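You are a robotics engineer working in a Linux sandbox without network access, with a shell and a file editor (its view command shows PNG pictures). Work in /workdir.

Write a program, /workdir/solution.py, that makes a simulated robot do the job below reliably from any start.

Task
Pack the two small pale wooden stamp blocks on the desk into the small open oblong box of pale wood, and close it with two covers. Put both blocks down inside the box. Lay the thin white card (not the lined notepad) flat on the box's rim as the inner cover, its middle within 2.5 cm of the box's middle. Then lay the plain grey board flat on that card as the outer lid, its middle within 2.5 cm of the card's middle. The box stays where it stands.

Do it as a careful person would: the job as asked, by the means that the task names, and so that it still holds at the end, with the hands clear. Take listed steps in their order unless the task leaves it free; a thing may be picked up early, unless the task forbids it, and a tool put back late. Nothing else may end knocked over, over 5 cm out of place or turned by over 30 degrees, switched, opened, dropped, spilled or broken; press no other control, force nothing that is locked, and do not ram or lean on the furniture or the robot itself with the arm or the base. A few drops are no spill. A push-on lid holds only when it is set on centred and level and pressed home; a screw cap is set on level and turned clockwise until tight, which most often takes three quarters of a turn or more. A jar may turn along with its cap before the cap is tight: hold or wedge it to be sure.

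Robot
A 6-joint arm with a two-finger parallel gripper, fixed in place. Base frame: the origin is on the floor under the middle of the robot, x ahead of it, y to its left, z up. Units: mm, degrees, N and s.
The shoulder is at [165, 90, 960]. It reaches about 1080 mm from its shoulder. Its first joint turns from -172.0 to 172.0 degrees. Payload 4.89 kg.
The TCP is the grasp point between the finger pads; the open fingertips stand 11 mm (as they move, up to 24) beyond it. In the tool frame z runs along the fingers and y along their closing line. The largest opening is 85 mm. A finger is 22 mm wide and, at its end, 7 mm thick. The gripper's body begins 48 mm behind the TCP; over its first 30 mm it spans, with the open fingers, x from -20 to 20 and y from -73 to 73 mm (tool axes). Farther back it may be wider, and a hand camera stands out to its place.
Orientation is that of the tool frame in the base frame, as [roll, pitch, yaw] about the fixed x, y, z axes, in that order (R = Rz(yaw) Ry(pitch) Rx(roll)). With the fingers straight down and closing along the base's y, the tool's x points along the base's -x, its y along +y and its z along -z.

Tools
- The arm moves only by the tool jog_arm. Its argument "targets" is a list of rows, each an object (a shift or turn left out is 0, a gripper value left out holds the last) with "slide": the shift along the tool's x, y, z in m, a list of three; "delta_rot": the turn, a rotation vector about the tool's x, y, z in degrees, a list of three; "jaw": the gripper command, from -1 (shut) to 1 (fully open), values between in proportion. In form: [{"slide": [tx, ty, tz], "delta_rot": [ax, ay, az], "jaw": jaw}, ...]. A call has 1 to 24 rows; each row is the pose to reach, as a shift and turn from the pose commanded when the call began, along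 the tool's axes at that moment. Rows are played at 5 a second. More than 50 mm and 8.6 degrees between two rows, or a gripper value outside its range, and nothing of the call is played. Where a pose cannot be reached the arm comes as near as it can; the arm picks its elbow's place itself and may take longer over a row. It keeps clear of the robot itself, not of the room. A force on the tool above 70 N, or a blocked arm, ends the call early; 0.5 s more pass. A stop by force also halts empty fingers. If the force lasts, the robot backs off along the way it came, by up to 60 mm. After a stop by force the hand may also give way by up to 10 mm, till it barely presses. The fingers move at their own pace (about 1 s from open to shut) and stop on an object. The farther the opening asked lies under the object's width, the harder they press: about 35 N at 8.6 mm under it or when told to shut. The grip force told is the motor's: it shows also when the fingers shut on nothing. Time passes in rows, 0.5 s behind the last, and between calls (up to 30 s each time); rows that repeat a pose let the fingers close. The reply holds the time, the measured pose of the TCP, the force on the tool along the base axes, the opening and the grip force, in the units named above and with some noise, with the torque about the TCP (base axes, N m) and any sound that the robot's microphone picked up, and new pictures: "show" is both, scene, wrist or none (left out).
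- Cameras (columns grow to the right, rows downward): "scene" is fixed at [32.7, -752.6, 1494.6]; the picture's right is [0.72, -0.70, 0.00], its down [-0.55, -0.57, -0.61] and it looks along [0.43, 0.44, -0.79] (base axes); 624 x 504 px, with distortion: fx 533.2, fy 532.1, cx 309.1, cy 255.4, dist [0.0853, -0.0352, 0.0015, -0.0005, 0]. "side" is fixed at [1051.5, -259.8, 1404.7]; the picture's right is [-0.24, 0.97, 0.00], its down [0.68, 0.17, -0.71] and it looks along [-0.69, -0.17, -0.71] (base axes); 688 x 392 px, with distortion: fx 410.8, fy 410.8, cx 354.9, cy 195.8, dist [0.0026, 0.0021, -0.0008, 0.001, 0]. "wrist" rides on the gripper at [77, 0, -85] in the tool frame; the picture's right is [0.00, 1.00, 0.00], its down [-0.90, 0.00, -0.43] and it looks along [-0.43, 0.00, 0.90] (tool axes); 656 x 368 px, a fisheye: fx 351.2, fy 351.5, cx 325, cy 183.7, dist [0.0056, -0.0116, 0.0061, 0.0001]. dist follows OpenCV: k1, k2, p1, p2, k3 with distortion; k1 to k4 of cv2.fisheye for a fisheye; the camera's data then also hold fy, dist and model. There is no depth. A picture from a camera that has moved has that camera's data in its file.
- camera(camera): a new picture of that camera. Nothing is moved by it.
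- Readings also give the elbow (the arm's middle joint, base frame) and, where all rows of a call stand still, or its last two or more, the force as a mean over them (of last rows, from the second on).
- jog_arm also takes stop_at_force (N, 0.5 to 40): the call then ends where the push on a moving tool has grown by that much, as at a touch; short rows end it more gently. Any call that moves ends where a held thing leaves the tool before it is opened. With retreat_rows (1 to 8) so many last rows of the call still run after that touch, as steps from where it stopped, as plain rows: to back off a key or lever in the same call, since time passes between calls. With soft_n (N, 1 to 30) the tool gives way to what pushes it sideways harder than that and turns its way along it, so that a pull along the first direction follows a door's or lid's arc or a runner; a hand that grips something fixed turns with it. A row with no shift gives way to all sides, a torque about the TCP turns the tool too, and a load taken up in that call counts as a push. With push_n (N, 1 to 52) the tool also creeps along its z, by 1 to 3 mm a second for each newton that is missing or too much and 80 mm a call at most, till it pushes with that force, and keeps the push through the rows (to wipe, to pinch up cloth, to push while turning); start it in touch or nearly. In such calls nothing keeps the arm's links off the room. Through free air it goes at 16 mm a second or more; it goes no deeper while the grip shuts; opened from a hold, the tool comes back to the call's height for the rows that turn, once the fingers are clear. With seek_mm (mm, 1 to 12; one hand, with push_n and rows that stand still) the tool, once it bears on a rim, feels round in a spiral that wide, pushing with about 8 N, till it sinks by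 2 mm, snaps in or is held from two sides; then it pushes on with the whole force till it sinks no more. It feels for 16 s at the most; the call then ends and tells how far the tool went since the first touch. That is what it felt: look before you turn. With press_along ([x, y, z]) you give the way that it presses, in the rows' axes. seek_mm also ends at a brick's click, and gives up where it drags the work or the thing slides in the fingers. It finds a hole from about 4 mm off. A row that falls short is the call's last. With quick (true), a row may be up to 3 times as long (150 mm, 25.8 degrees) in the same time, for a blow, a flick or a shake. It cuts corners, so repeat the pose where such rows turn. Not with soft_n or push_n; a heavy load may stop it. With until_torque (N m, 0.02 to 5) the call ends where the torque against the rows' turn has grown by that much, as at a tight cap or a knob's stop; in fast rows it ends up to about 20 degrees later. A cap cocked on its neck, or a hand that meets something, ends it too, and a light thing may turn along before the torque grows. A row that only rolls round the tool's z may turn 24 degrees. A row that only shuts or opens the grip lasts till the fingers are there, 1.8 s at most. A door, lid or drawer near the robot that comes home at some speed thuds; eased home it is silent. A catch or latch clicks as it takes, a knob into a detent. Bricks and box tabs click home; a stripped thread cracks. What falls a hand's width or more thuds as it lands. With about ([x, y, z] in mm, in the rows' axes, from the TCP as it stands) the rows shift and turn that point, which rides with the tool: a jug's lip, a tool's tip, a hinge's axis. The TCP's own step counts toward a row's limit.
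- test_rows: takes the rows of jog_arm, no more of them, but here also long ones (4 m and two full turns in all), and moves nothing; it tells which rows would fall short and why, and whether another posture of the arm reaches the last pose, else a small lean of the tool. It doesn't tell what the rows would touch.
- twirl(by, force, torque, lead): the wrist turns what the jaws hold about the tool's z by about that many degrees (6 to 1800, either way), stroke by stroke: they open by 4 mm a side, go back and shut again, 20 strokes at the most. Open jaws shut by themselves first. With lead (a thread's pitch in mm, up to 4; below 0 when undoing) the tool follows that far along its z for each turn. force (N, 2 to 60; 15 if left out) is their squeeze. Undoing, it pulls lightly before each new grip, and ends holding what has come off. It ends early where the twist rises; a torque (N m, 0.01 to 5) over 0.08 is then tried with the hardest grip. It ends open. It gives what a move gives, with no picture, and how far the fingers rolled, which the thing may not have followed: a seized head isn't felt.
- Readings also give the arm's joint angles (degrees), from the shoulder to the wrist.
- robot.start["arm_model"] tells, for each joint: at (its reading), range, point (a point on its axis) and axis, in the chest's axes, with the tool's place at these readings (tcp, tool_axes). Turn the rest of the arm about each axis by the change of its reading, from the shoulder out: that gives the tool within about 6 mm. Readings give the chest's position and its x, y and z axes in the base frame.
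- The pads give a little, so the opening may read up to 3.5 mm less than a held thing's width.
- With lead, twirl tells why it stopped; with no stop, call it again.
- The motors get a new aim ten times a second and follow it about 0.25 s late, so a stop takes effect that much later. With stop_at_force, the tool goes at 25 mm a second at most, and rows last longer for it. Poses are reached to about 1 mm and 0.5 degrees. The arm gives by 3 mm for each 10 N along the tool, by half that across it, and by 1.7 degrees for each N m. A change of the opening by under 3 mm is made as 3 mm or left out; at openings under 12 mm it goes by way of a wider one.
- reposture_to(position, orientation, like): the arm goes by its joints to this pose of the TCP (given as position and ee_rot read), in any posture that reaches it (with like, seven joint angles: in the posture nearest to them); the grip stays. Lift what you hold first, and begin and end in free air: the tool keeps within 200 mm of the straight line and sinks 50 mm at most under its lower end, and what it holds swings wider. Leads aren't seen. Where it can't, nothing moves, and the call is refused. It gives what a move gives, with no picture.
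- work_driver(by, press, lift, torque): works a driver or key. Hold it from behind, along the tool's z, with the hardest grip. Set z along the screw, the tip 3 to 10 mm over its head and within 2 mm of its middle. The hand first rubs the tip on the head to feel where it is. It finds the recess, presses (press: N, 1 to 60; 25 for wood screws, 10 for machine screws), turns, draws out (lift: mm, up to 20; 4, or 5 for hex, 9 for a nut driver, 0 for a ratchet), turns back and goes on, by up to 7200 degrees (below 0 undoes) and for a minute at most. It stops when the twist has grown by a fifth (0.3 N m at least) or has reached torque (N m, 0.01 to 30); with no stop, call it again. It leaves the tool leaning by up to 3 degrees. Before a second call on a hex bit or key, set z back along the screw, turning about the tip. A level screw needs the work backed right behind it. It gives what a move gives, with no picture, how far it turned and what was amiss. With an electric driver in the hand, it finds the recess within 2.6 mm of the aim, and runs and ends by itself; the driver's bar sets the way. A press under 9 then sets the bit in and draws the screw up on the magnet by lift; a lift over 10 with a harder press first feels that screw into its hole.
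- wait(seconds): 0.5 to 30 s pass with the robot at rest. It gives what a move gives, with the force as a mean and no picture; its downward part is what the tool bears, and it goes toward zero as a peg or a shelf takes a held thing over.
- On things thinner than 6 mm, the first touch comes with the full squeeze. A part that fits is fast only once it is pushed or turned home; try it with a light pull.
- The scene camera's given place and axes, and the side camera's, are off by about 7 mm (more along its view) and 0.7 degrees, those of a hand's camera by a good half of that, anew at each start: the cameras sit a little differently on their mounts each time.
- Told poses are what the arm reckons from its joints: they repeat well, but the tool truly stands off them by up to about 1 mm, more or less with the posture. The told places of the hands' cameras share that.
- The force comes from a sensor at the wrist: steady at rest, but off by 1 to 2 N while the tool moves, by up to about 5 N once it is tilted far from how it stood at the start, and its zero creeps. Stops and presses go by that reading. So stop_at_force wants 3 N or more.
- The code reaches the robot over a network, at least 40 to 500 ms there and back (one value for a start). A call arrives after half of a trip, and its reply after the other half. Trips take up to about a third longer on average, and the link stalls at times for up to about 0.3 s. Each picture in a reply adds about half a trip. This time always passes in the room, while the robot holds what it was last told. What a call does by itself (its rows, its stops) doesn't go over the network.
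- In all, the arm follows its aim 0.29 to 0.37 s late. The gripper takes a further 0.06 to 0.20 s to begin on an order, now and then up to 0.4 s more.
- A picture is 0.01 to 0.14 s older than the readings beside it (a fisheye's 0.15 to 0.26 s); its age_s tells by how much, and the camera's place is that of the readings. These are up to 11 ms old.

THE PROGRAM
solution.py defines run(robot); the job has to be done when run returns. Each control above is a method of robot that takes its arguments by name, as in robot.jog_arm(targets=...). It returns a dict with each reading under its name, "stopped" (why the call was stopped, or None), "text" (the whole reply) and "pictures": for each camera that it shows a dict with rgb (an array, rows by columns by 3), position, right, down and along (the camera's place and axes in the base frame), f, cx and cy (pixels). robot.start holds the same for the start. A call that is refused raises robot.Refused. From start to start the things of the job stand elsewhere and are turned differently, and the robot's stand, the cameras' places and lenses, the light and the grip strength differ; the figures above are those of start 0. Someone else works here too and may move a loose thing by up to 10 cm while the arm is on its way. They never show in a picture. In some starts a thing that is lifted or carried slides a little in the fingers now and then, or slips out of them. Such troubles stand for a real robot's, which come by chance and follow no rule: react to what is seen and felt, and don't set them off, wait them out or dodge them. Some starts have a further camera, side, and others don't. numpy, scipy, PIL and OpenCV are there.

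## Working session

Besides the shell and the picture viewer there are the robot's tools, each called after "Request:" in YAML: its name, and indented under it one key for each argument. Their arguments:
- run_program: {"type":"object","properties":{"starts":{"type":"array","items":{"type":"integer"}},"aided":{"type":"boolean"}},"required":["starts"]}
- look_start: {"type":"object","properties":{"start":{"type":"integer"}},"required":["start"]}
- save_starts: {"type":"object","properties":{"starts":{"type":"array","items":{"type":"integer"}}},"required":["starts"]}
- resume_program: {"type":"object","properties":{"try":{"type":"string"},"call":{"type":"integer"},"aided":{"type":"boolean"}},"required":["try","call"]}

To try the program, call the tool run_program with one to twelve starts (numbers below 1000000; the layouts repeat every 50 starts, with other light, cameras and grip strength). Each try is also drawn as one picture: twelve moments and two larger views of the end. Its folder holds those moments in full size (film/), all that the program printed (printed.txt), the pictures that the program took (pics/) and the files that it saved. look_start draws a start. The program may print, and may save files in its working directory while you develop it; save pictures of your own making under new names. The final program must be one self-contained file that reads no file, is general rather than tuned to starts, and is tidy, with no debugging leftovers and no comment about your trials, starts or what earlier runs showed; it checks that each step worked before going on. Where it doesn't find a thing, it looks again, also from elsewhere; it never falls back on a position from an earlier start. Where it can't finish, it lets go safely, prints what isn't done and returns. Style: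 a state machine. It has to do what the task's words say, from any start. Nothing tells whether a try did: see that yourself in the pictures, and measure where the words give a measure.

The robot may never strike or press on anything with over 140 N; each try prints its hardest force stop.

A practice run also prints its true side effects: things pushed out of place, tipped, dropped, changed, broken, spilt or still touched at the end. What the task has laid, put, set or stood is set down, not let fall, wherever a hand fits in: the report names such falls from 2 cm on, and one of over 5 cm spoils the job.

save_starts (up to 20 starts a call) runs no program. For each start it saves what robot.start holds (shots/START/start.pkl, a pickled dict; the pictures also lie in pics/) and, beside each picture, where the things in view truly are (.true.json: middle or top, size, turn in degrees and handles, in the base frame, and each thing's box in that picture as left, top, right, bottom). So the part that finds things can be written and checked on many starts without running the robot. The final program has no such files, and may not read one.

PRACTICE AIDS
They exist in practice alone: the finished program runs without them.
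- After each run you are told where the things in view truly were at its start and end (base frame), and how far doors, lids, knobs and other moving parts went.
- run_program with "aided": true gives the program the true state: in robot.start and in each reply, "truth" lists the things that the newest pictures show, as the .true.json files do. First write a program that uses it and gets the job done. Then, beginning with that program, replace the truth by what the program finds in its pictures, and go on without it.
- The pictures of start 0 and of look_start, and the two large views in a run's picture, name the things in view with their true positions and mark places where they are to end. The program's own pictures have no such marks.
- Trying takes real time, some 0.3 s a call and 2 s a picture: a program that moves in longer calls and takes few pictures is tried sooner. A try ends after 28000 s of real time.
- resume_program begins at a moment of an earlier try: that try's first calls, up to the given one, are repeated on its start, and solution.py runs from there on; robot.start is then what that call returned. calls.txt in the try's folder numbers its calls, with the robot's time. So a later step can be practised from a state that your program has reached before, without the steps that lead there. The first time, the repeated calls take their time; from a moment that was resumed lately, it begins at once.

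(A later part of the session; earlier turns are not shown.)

Request:
run_program:
  starts: [134,135,136,137,138,140,141,142,143,145]
  aided: false

```text
start 134: the program ran to its end; ended at 390 s after 140 calls; force stops 0; side effects: none; picture: runs/038_start134/film.png
truly, at the start (base frame, mm): wooden stamp middle [492.0, -537.0, 746.0], turned -83.0 degrees; wooden box middle [841.0, -452.0, 760.0], turned 5.0 degrees; wooden stamp middle [319.0, -578.0, 746.0], turned 156.0 degrees; insert card middle [632.0, -502.0, 735.0], turned 0.0 degrees; cane desk top top [150.0, -695.0, 735.0], turned 0.0 degrees; cover board middle [165.0, -500.0, 737.0], turned 0.0 degrees
truly, at the end (base frame, mm): wooden stamp middle [859.0, -450.0, 751.0], turned 95.0 degrees; wooden box middle [841.0, -452.0, 760.0], turned 5.0 degrees; wooden stamp middle [801.0, -456.0, 751.0], turned 94.0 degrees; insert card middle [839.0, -447.0, 785.0], turned 5.0 degrees; cane desk top top [150.0, -695.0, 735.0], turned 0.0 degrees; cover board middle [839.0, -441.0, 788.0], turned 9.0 degrees; desk lamp shade middle [736.0, -594.0, 923.0], turned to -0.0 degrees (shut 0.0, open 50.0)
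truly, parts that move: desk lamp shade turns from 0 (shut) to 50 (open) degrees: -0 at the start, -0 to -0 on the way, -0 at the end; desk lamp button slides from 0 (shut) to 2 (open) mm: -0 at the start, -0 to -0 on the way, -0 at the end; keyboard delete key slides from 0 (shut) to 2 (open) mm: -0 at the start, -0 to -0 on the way, -0 at the end; keyboard dash key slides from 0 (shut) to 2 (open) mm: -0 at the start, -0 to -0 on the way, -0 at the end; keyboard zero key slides from 0 (shut) to 2 (open) mm: -0 at the start, -0 to -0 on the way, -0 at the end; keyboard nine key slides from 0 (shut) to 2 (open) mm: -0 at the start, -0 to -0 on the way, -0 at the end; keyboard p key slides from 0 (shut) to 2 (open) mm: -0 at the start, -0 to -0 on the way, -0 at the end; keyboard enter key slides from 0 (shut) to 2 (open) mm: -0 at the start, -0 to -0 on the way, -0 at the end
Done.

start 135: the program ran to its end; ended at 418 s after 156 calls; force stops 0; side effects: none; picture: runs/038_start135/film.png
truly, at the start (base frame, mm): wooden stamp middle [342.0, -620.0, 746.0], turned -86.0 degrees; wooden box middle [646.0, -495.0, 760.0], turned 5.0 degrees; wooden stamp middle [257.0, -588.0, 746.0], turned -135.0 degrees; insert card middle [390.0, -480.0, 735.0], turned 0.0 degrees; cane desk top top [100.0, -745.0, 735.0], turned 0.0 degrees; cover board middle [147.0, -576.0, 737.0], turned 0.0 degrees; desk lamp shade middle [686.0, -644.0, 923.0], turned to -0.0 degrees (shut 0.0, open 50.0); file folder middle [-32.0, -594.0, 987.0], turned -3.0 degrees; file folder middle [-48.0, -599.0, 984.0], turned -3.0 degrees; spiral notebook middle [-64.0, -603.0, 977.0], turned -3.0 degrees
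truly, at the end (base frame, mm): wooden stamp middle [628.0, -497.0, 751.0], turned -85.0 degrees; wooden box middle [646.0, -495.0, 760.0], turned 5.0 degrees; wooden stamp middle [686.0, -492.0, 751.0], turned -84.0 degrees; insert card middle [648.0, -488.0, 785.0], turned 6.0 degrees; cane desk top top [100.0, -745.0, 735.0], turned 0.0 degrees; cover board middle [649.0, -482.0, 788.0], turned 5.0 degrees; desk lamp shade middle [686.0, -644.0, 923.0], turned to -0.0 degrees (shut 0.0, open 50.0)
truly, parts that move: desk lamp shade turns from 0 (shut) to 50 (open) degrees: -0 at the start, -0 to -0 on the way, -0 at the end; desk lamp button slides from 0 (shut) to 2 (open) mm: -0 at the start, -0 to -0 on the way, -0 at the end; keyboard delete key slides from 0 (shut) to 2 (open) mm: -0 at the start, -0 to -0 on the way, -0 at the end; keyboard dash key slides from 0 (shut) to 2 (open) mm: -0 at the start, -0 to -0 on the way, -0 at the end; keyboard zero key slides from 0 (shut) to 2 (open) mm: -0 at the start, -0 to -0 on the way, -0 at the end; keyboard enter key slides from 0 (shut) to 2 (open) mm: -0 at the start, -0 to -0 on the way, -0 at the end; keyboard p key slides from 0 (shut) to 2 (open) mm: -0 at the start, -0 to -0 on the way, -0 at the end; keyboard nine key slides from 0 (shut) to 2 (open) mm: -0 at the start, -0 to -0 on the way, -0 at the end
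TAKE_STAMP: the fingers did not close on the stamp
Done.

start 136: the program ran to its end; ended at 378 s after 141 calls; force stops 0; side effects: none; picture: runs/038_start136/film.png
truly, at the start (base frame, mm): wooden stamp middle [566.0, -659.0, 746.0], turned 5.0 degrees; wooden box middle [610.0, -494.0, 760.0], turned 5.0 degrees; wooden stamp middle [303.0, -619.0, 746.0], turned -115.0 degrees; insert card middle [391.0, -502.0, 735.0], turned 0.0 degrees; cane desk top top [50.0, -745.0, 735.0], turned 0.0 degrees; cover board middle [64.0, -553.0, 737.0], turned 0.0 degrees; file folder middle [-82.0, -594.0, 987.0], turned -3.0 degrees; file folder middle [-98.0, -599.0, 984.0], turned -3.0 degrees; spiral notebook middle [-114.0, -603.0, 977.0], turned -3.0 degrees; sketchbook middle [-130.0, -609.0, 962.0], turned -3.0 degrees; desk lamp shade middle [636.0, -644.0, 923.0], turned to -0.0 degrees (shut 0.0, open 50.0)
truly, at the end (base frame, mm): wooden stamp middle [590.0, -497.0, 751.0], turned -84.0 degrees; wooden box middle [610.0, -494.0, 760.0], turned 5.0 degrees; wooden stamp middle [648.0, -489.0, 751.0], turned -84.0 degrees; insert card middle [610.0, -488.0, 785.0], turned 5.0 degrees; cane desk top top [50.0, -745.0, 735.0], turned 0.0 degrees; cover board middle [610.0, -484.0, 788.0], turned 5.0 degrees; desk lamp shade middle [636.0, -644.0, 923.0], turned to -0.0 degrees (shut 0.0, open 50.0)
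truly, parts that move: desk lamp shade turns from 0 (shut) to 50 (open) degrees: -0 at the start, -0 to -0 on the way, -0 at the end; desk lamp button slides from 0 (shut) to 2 (open) mm: -0 at the start, -0 to -0 on the way, -0 at the end; keyboard delete key slides from 0 (shut) to 2 (open) mm: -0 at the start, -0 to -0 on the way, -0 at the end; keyboard dash key slides from 0 (shut) to 2 (open) mm: -0 at the start, -0 to -0 on the way, -0 at the end; keyboard zero key slides from 0 (shut) to 2 (open) mm: -0 at the start, -0 to -0 on the way, -0 at the end; keyboard enter key slides from 0 (shut) to 2 (open) mm: -0 at the start, -0 to -0 on the way, -0 at the end; keyboard p key slides from 0 (shut) to 2 (open) mm: -0 at the start, -0 to -0 on the way, -0 at the end; keyboard nine key slides from 0 (shut) to 2 (open) mm: -0 at the start, -0 to -0 on the way, -0 at the end
Done.

start 137: the program ran to its end; ended at 382 s after 131 calls; force stops 0; side effects: none; picture: runs/038_start137/film.png
truly, at the start (base frame, mm): wooden stamp middle [534.0, -710.0, 746.0], turned -89.0 degrees; wooden box middle [780.0, -579.0, 760.0], turned 5.0 degrees; wooden stamp middle [625.0, -693.0, 746.0], turned 28.0 degrees; insert card middle [480.0, -621.0, 735.0], turned 0.0 degrees; cane desk top top [100.0, -795.0, 735.0], turned 0.0 degrees; cover board middle [288.0, -526.0, 737.0], turned 0.0 degrees; file folder middle [-32.0, -644.0, 987.0], turned -3.0 degrees; file folder middle [-48.0, -649.0, 984.0], turned -3.0 degrees; spiral notebook middle [-64.0, -653.0, 977.0], turned -3.0 degrees; sketchbook middle [-80.0, -659.0, 962.0], turned -3.0 degrees; journal middle [-96.0, -659.0, 962.0], turned -3.0 degrees; planner middle [-122.0, -657.0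, 959.0], turned -3.0 degrees; book middle [-146.0, -671.0, 942.0], turned -3.0 degrees; book middle [-170.0, -670.0, 944.0], turned -3.0 degrees; file folder middle [-195.0, -638.0, 987.0], turned -3.0 degrees; acrylic file sorter middle [-165.0, -635.0, 862.0], turned -3.0 degrees
truly, at the end (base frame, mm): wooden stamp middle [740.0, -583.0, 751.0], turned -86.0 degrees; wooden box middle [780.0, -579.0, 760.0], turned 5.0 degrees; wooden stamp middle [799.0, -579.0, 751.0], turned -85.0 degrees; insert card middle [779.0, -573.0, 785.0], turned 5.0 degrees; cane desk top top [100.0, -795.0, 735.0], turned 0.0 degrees; cover board middle [778.0, -571.0, 788.0], turned 5.0 degrees; desk lamp shade middle [686.0, -694.0, 923.0], turned to -0.0 degrees (shut 0.0, open 50.0)
truly, parts that move: desk lamp shade turns from 0 (shut) to 50 (open) degrees: -0 at the start, -0 to -0 on the way, -0 at the end; desk lamp button slides from 0 (shut) to 2 (open) mm: -0 at the start, -0 to -0 on the way, -0 at the end; keyboard delete key slides from 0 (shut) to 2 (open) mm: -0 at the start, -0 to -0 on the way, -0 at the end; keyboard zero key slides from 0 (shut) to 2 (open) mm: -0 at the start, -0 to -0 on the way, -0 at the end; keyboard dash key slides from 0 (shut) to 2 (open) mm: -0 at the start, -0 to -0 on the way, -0 at the end; keyboard nine key slides from 0 (shut) to 2 (open) mm: -0 at the start, -0 to -0 on the way, -0 at the end; keyboard p key slides from 0 (shut) to 2 (open) mm: -0 at the start, -0 to -0 on the way, -0 at the end; keyboard enter key slides from 0 (shut) to 2 (open) mm: -0 at the start, -0 to -0 on the way, -0 at the end
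Done.

start 138: the program ran to its end; ended at 375 s after 146 calls; force stops 0; side effects: none; picture: runs/038_start138/film.png
truly, at the start (base frame, mm): wooden stamp middle [475.0, -549.0, 746.0], turned -29.0 degrees; wooden box middle [627.0, -453.0, 760.0], turned 5.0 degrees; wooden stamp middle [554.0, -578.0, 746.0], turned 91.0 degrees; insert card middle [442.0, -469.0, 735.0], turned 0.0 degrees; cane desk top top [50.0, -695.0, 735.0], turned 0.0 degrees; cover board middle [240.0, -518.0, 737.0], turned 0.0 degrees; desk lamp shade middle [636.0, -594.0, 923.0], turned to -0.0 degrees (shut 0.0, open 50.0)
truly, at the end (base frame, mm): wooden stamp middle [588.0, -457.0, 751.0], turned -86.0 degrees; wooden box middle [627.0, -453.0, 760.0], turned 5.0 degrees; wooden stamp middle [646.0, -452.0, 751.0], turned 95.0 degrees; insert card middle [627.0, -448.0, 785.0], turned 5.0 degrees; cane desk top top [50.0, -695.0, 735.0], turned 0.0 degrees; cover board middle [627.0, -446.0, 788.0], turned 5.0 degrees; desk lamp shade middle [636.0, -594.0, 923.0], turned to -0.0 degrees (shut 0.0, open 50.0)
truly, parts that move: desk lamp shade turns from 0 (shut) to 50 (open) degrees: -0 at the start, -0 to -0 on the way, -0 at the end; desk lamp button slides from 0 (shut) to 2 (open) mm: -0 at the start, -0 to -0 on the way, -0 at the end; keyboard delete key slides from 0 (shut) to 2 (open) mm: -0 at the start, -0 to -0 on the way, -0 at the end; keyboard dash key slides from 0 (shut) to 2 (open) mm: -0 at the start, -0 to -0 on the way, -0 at the end; keyboard zero key slides from 0 (shut) to 2 (open) mm: -0 at the start, -0 to -0 on the way, -0 at the end; keyboard enter key slides from 0 (shut) to 2 (open) mm: -0 at the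 start, -0 to -0 on the way, -0 at the end; keyboard p key slides from 0 (shut) to 2 (open) mm: -0 at the start, -0 to -0 on the way, -0 at the end; keyboard dot key slides from 0 (shut) to 2 (open) mm: -0 at the start, -0 to -0 on the way, -0 at the end
Done.

start 140: the program ran to its end; ended at 338 s after 124 calls; force stops 0; side effects: none; picture: runs/038_start140/film.png
truly, at the start (base frame, mm): wooden stamp middle [653.0, -444.0, 746.0], turned -81.0 degrees; wooden box middle [651.0, -527.0, 760.0], turned 5.0 degrees; wooden stamp middle [485.0, -609.0, 746.0], turned 164.0 degrees; insert card middle [468.0, -499.0, 735.0], turned 0.0 degrees; cane desk top top [150.0, -745.0, 735.0], turned 0.0 degrees; cover board middle [217.0, -486.0, 737.0], turned 0.0 degrees
truly, at the end (base frame, mm): wooden stamp middle [629.0, -528.0, 751.0], turned -85.0 degrees; wooden box middle [651.0, -527.0, 760.0], turned 5.0 degrees; wooden stamp middle [689.0, -523.0, 751.0], turned 96.0 degrees; insert card middle [649.0, -521.0, 785.0], turned 5.0 degrees; cane desk top top [150.0, -745.0, 735.0], turned 0.0 degrees; cover board middle [648.0, -516.0, 788.0], turned 5.0 degrees; desk lamp shade middle [736.0, -644.0, 923.0], turned to -0.0 degrees (shut 0.0, open 50.0)
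truly, parts that move: desk lamp shade turns from 0 (shut) to 50 (open) degrees: -0 at the start, -0 to -0 on the way, -0 at the end; keyboard delete key slides from 0 (shut) to 2 (open) mm: -0 at the start, -0 to -0 on the way, -0 at the end; keyboard zero key slides from 0 (shut) to 2 (open) mm: -0 at the start, -0 to -0 on the way, -0 at the end; keyboard dash key slides from 0 (shut) to 2 (open) mm: -0 at the start, -0 to -0 on the way, -0 at the end; keyboard nine key slides from 0 (shut) to 2 (open) mm: -0 at the start, -0 to -0 on the way, -0 at the end; keyboard p key slides from 0 (shut) to 2 (open) mm: -0 at the start, -0 to -0 on the way, -0 at the end; keyboard eight key slides from 0 (shut) to 2 (open) mm: -0 at the start, -0 to -0 on the way, -0 at the end; keyboard enter key slides from 0 (shut) to 2 (open) mm: -0 at the start, -0 to -0 on the way, -0 at the end
Done.

start 141: the program ran to its end; ended at 370 s after 132 calls; force stops 0; side effects: none; picture: runs/038_start141/film.png
truly, at the start (base frame, mm): wooden stamp middle [422.0, -572.0, 746.0], turned 32.0 degrees; wooden box middle [682.0, -526.0, 760.0], turned 5.0 degrees; wooden stamp middle [582.0, -666.0, 746.0], turned 175.0 degrees; insert card middle [524.0, -462.0, 735.0], turned 0.0 degrees; cane desk top top [100.0, -745.0, 735.0], turned 0.0 degrees; cover board middle [228.0, -550.0, 737.0], turned 0.0 degrees
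truly, at the end (base frame, mm): wooden stamp middle [643.0, -530.0, 751.0], turned 94.0 degrees; wooden box middle [682.0, -526.0, 760.0], turned 5.0 degrees; wooden stamp middle [701.0, -526.0, 751.0], turned 95.0 degrees; insert card middle [680.0, -521.0, 785.0], turned 5.0 degrees; cane desk top top [100.0, -745.0, 735.0], turned 0.0 degrees; cover board middle [679.0, -517.0, 788.0], turned 5.0 degrees; desk lamp shade middle [686.0, -644.0, 923.0], turned to -0.0 degrees (shut 0.0, open 50.0)
truly, parts that move: desk lamp shade turns from 0 (shut) to 50 (open) degrees: -0 at the start, -0 to -0 on the way, -0 at the end; desk lamp button slides from 0 (shut) to 2 (open) mm: -0 at the start, -0 to -0 on the way, -0 at the end; keyboard delete key slides from 0 (shut) to 2 (open) mm: -0 at the start, -0 to -0 on the way, -0 at the end; keyboard zero key slides from 0 (shut) to 2 (open) mm: -0 at the start, -0 to -0 on the way, -0 at the end; keyboard dash key slides from 0 (shut) to 2 (open) mm: -0 at the start, -0 to -0 on the way, -0 at the end; keyboard enter key slides from 0 (shut) to 2 (open) mm: -0 at the start, -0 to -0 on the way, -0 at the end; keyboard p key slides from 0 (shut) to 2 (open) mm: -0 at the start, -0 to -0 on the way, -0 at the end; keyboard nine key slides from 0 (shut) to 2 (open) mm: -0 at the start, -0 to -0 on the way, -0 at the end
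Done.

start 142: the program ran to its end; ended at 410 s after 146 calls; force stops 0; side effects: none; picture: runs/038_start142/film.png
truly, at the start (base frame, mm): wooden stamp middle [408.0, -657.0, 746.0], turned 67.0 degrees; wooden box middle [614.0, -521.0, 760.0], turned 5.0 degrees; wooden stamp middle [168.0, -620.0, 746.0], turned -62.0 degrees; insert card middle [355.0, -556.0, 735.0], turned 0.0 degrees; cane desk top top [50.0, -745.0, 735.0], turned 0.0 degrees; cover board middle [61.0, -514.0, 737.0], turned 0.0 degrees; desk lamp shade middle [636.0, -644.0, 923.0], turned to -0.0 degrees (shut 0.0, open 50.0); file folder middle [-82.0, -594.0, 987.0], turned -3.0 degrees; file folder middle [-98.0, -599.0, 984.0], turned -3.0 degrees
truly, at the end (base frame, mm): wooden stamp middle [596.0, -523.0, 751.0], turned 95.0 degrees; wooden box middle [614.0, -521.0, 760.0], turned 5.0 degrees; wooden stamp middle [653.0, -517.0, 751.0], turned 96.0 degrees; insert card middle [614.0, -516.0, 785.0], turned 6.0 degrees; cane desk top top [50.0, -745.0, 735.0], turned 0.0 degrees; cover board middle [615.0, -510.0, 788.0], turned 6.0 degrees; desk lamp shade middle [636.0, -644.0, 923.0], turned to -0.0 degrees (shut 0.0, open 50.0)
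truly, parts that move: desk lamp shade turns from 0 (shut) to 50 (open) degrees: -0 at the start, -0 to -0 on the way, -0 at the end; desk lamp button slides from 0 (shut) to 2 (open) mm: -0 at the start, -0 to -0 on the way, -0 at the end; keyboard delete key slides from 0 (shut) to 2 (open) mm: -0 at the start, -0 to -0 on the way, -0 at the end; keyboard zero key slides from 0 (shut) to 2 (open) mm: -0 at the start, -0 to -0 on the way, -0 at the end; keyboard nine key slides from 0 (shut) to 2 (open) mm: -0 at the start, -0 to -0 on the way, -0 at the end; keyboard eight key slides from 0 (shut) to 2 (open) mm: -0 at the start, -0 to -0 on the way, -0 at the end; keyboard dash key slides from 0 (shut) to 2 (open) mm: -0 at the start, -0 to -0 on the way, -0 at the end; keyboard p key slides from 0 (shut) to 2 (open) mm: -0 at the start, -0 to -0 on the way, -0 at the end
Done.

start 143: the program ran to its end; ended at 501 s after 173 calls; force stops 0; side effects: none; picture: runs/038_start143/film.png
truly, at the start (base frame, mm): wooden stamp middle [613.0, -581.0, 746.0], turned 138.0 degrees; wooden box middle [796.0, -494.0, 760.0], turned 5.0 degrees; wooden stamp middle [369.0, -653.0, 746.0], turned 61.0 degrees; insert card middle [390.0, -531.0, 735.0], turned 0.0 degrees; cane desk top top [150.0, -745.0, 735.0], turned 0.0 degrees; cover board middle [133.0, -488.0, 737.0], turned 0.0 degrees; desk lamp shade middle [736.0, -644.0, 923.0], turned to -0.0 degrees (shut 0.0, open 50.0)
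truly, at the end (base frame, mm): wooden stamp middle [816.0, -491.0, 751.0], turned 95.0 degrees; wooden box middle [796.0, -494.0, 760.0], turned 5.0 degrees; wooden stamp middle [757.0, -497.0, 751.0], turned 94.0 degrees; insert card middle [794.0, -489.0, 785.0], turned 5.0 degrees; cane desk top top [150.0, -745.0, 735.0], turned 0.0 degrees; cover board middle [796.0, -486.0, 788.0], turned 5.0 degrees; desk lamp shade middle [736.0, -644.0, 923.0], turned to -0.0 degrees (shut 0.0, open 50.0)
truly, parts that move: desk lamp shade turns from 0 (shut) to 50 (open) degrees: -0 at the start, -0 to -0 on the way, -0 at the end; desk lamp button slides from 0 (shut) to 2 (open) mm: -0 at the start, -0 to -0 on the way, -0 at the end; keyboard six key slides from 0 (shut) to 2 (open) mm: -0 at the start, -0 to -0 on the way, -0 at the end; keyboard five key slides from 0 (shut) to 2 (open) mm: -0 at the start, -0 to -0 on the way, -0 at the end; keyboard t key slides from 0 (shut) to 2 (open) mm: -0 at the start, -0 to -0 on the way, -0 at the end; keyboard g key slides from 0 (shut) to 2 (open) mm: -0 at the start, -0 to -0 on the way, -0 at the end; keyboard delete key slides from 0 (shut) to 2 (open) mm: -0 at the start, -0 to -0 on the way, -0 at the end; keyboard dash key slides from 0 (shut) to 2 (open) mm: -0 at the start, -0 to -0 on the way, -0 at the end
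TAKE_STAMP: the arm was stopped: stopped in row 5: the held thing left the tool; the commanded pose is now the measured one
Done.

start 145: the program ran to its end; ended at 435 s after 156 calls; force stops 0; side effects: none; picture: runs/038_start145/film.png
truly, at the start (base frame, mm): wooden stamp middle [623.0, -587.0, 746.0], turned -16.0 degrees; wooden box middle [769.0, -436.0, 760.0], turned 5.0 degrees; wooden stamp middle [220.0, -596.0, 746.0], turned 21.0 degrees; insert card middle [468.0, -478.0, 735.0], turned 0.0 degrees; cane desk top top [100.0, -695.0, 735.0], turned 0.0 degrees; cover board middle [150.0, -461.0, 737.0], turned 0.0 degrees
truly, at the end (base frame, mm): wooden stamp middle [789.0, -434.0, 751.0], turned -84.0 degrees; wooden box middle [769.0, -436.0, 760.0], turned 5.0 degrees; wooden stamp middle [731.0, -439.0, 751.0], turned 94.0 degrees; insert card middle [768.0, -430.0, 785.0], turned 9.0 degrees; cane desk top top [100.0, -695.0, 735.0], turned 0.0 degrees; cover board middle [768.0, -425.0, 788.0], turned 9.0 degrees; desk lamp shade middle [686.0, -594.0, 923.0], turned to -0.0 degrees (shut 0.0, open 50.0)
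truly, parts that move: desk lamp shade turns from 0 (shut) to 50 (open) degrees: -0 at the start, -0 to -0 on the way, -0 at the end; desk lamp button slides from 0 (shut) to 2 (open) mm: -0 at the start, -0 to -0 on the way, -0 at the end; keyboard delete key slides from 0 (shut) to 2 (open) mm: -0 at the start, -0 to -0 on the way, -0 at the end; keyboard zero key slides from 0 (shut) to 2 (open) mm: -0 at the start, -0 to -0 on the way, -0 at the end; keyboard dash key slides from 0 (shut) to 2 (open) mm: -0 at the start, -0 to -0 on the way, -0 at the end; keyboard nine key slides from 0 (shut) to 2 (open) mm: -0 at the start, -0 to -0 on the way, -0 at the end; keyboard eight key slides from 0 (shut) to 2 (open) mm: -0 at the start, -0 to -0 on the way, -0 at the end; keyboard p key slides from 0 (shut) to 2 (open) mm: -0 at the start, -0 to -0 on the way, -0 at the end
TAKE_STAMP: the fingers did not close on the stamp
Done.
```

```bash
cd /workdir && python3 - <<'EOF'
import numpy as np
R={134:((841,-452),(839,-447),(839,-441)),135:((646,-495),(648,-488),(649,-482)),136:((610,-494),(610,-488),(610,-484)),137:((780,-579),(779,-573),(778,-571)),138:((627,-453),(627,-448),(627,-446)),140:((651,-527),(649,-521),(648,-516)),141:((682,-526),(680,-521),(679,-517)),142:((614,-521),(614,-516),(615,-510)),143:((796,-494),(794,-489),(796,-486)),145:((769,-436),(768,-430),(768,-425))}
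for k,(b,c,d) in R.items(): print(k,'card-box %.1f board-card %.1f'%(np.hypot(*np.subtract(b,c)),np.hypot(*np.subtract(c,d))))
from PIL import Image
import glob
rows=[]
for s in (135,143,145):
    im=Image.open(f'runs/038_start{s}/film.png'); rows.append(im.crop((0,0,1280,600)))
W=Image.new('RGB',(1280,1800))
for i,r in enumerate(rows): W.paste(r,(0,600*i))
W.save('v/setbacks038.png')
E=Image.new('RGB',(5*330,2*300))
for i,s in enumerate(R):
    f=sorted(glob.glob(f'runs/038_start{s}/film/*.png'))[-1]; E.paste(Image.open(f).resize((330,300)),(330*(i%5),300*(i//5)))
E.save('v/ends038.png')
EOF
for s in 135 143 145; do ls runs/038_start$s/pics | grep png | tr '\n' ' ' | cut -c1-420; echo; done; cmp solution.py runs/038_start134/solution.py && echo same
```

```text
134 card-box 5.4 board-card 6.0
135 card-box 7.3 board-card 6.1
136 card-box 6.0 board-card 4.0
137 card-box 6.1 board-card 2.2
138 card-box 5.0 board-card 2.0
140 card-box 6.3 board-card 5.1
141 card-box 5.4 board-card 4.1
142 card-box 5.0 board-card 6.1
143 card-box 5.4 board-card 3.6
145 card-box 6.1 board-card 5.0
000_scene.png 000_side.png 000_wrist.png 005_wrist.png 007_wrist.png 010_wrist.png 012_wrist.png 022_wrist.png 024_wrist.png 027_wrist.png 030_wrist.png 032_wrist.png 036_wrist.png 047_wrist.png 049_wrist.png 052_wrist.png 054_wrist.png 057_wrist.png 060_wrist.png 062_wrist.png 066_wrist.png 073_wrist.png 081_wrist.png 091_wrist.png 093_wrist.png 097_wrist.png 104_wrist.png 111_wrist.png 113_wrist.png 119_wrist.png 1

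000_scene.png 000_side.png 000_wrist.png 005_wrist.png 007_wrist.png 010_wrist.png 012_wrist.png 022_wrist.png 025_wrist.png 027_wrist.png 030_wrist.png 033_wrist.png 037_wrist.png 045_wrist.png 053_wrist.png 064_wrist.png 067_wrist.png 070_wrist.png 081_wrist.png 083_wrist.png 085_wrist.png 088_wrist.png 090_wrist.png 093_wrist.png 095_wrist.png 098_wrist.png 105_wrist.png 113_wrist.png 115_wrist.png 121_wrist.png 1

000_scene.png 000_side.png 000_wrist.png 005_wrist.png 007_wrist.png 010_wrist.png 012_wrist.png 022_wrist.png 024_wrist.png 027_wrist.png 030_wrist.png 033_wrist.png 037_wrist.png 048_wrist.png 050_wrist.png 052_wrist.png 055_wrist.png 058_wrist.png 061_wrist.png 063_wrist.png 067_wrist.png 076_wrist.png 083_wrist.png 093_wrist.png 096_wrist.png 099_wrist.png 106_wrist.png 113_wrist.png 116_wrist.png 121_wrist.png 1

same
```

View /workdir/v/ends038.png

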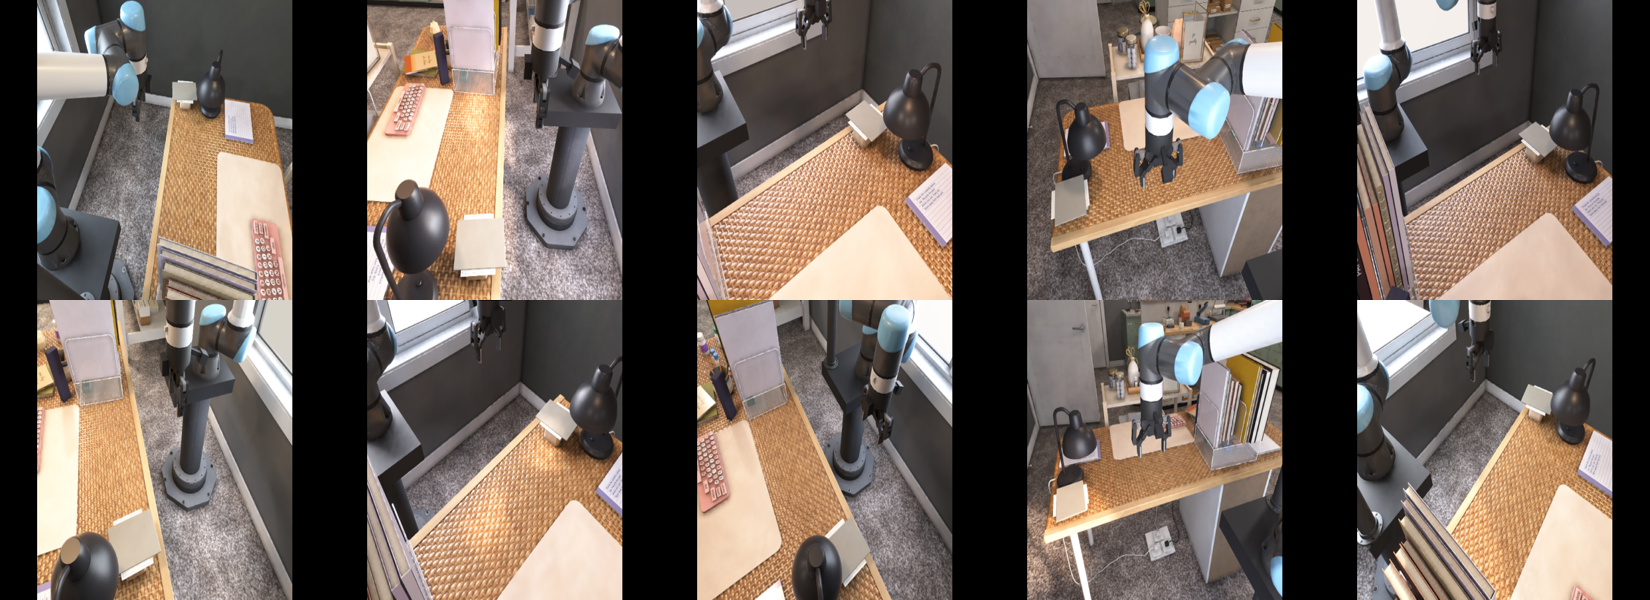

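View /workdir/v/setbacks038.png

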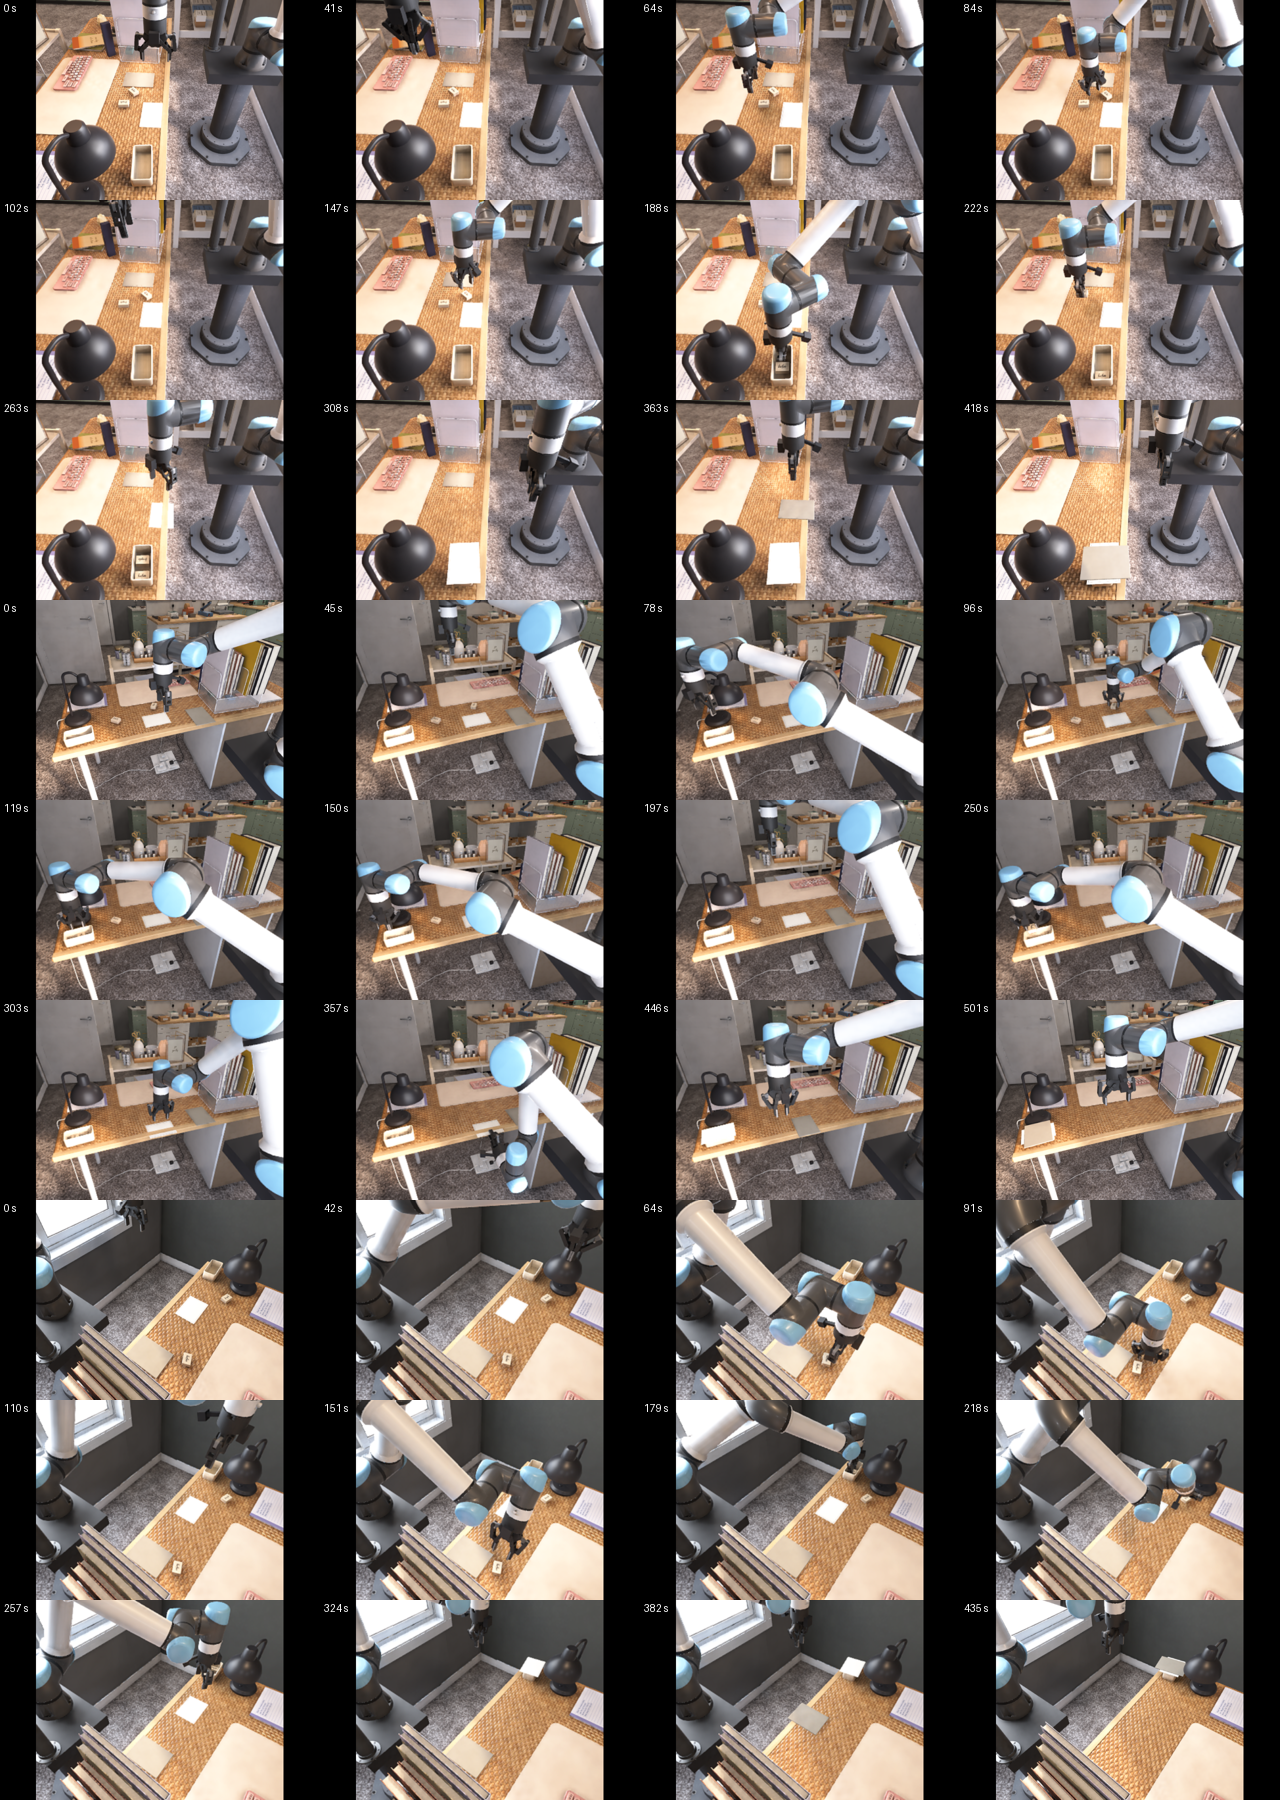

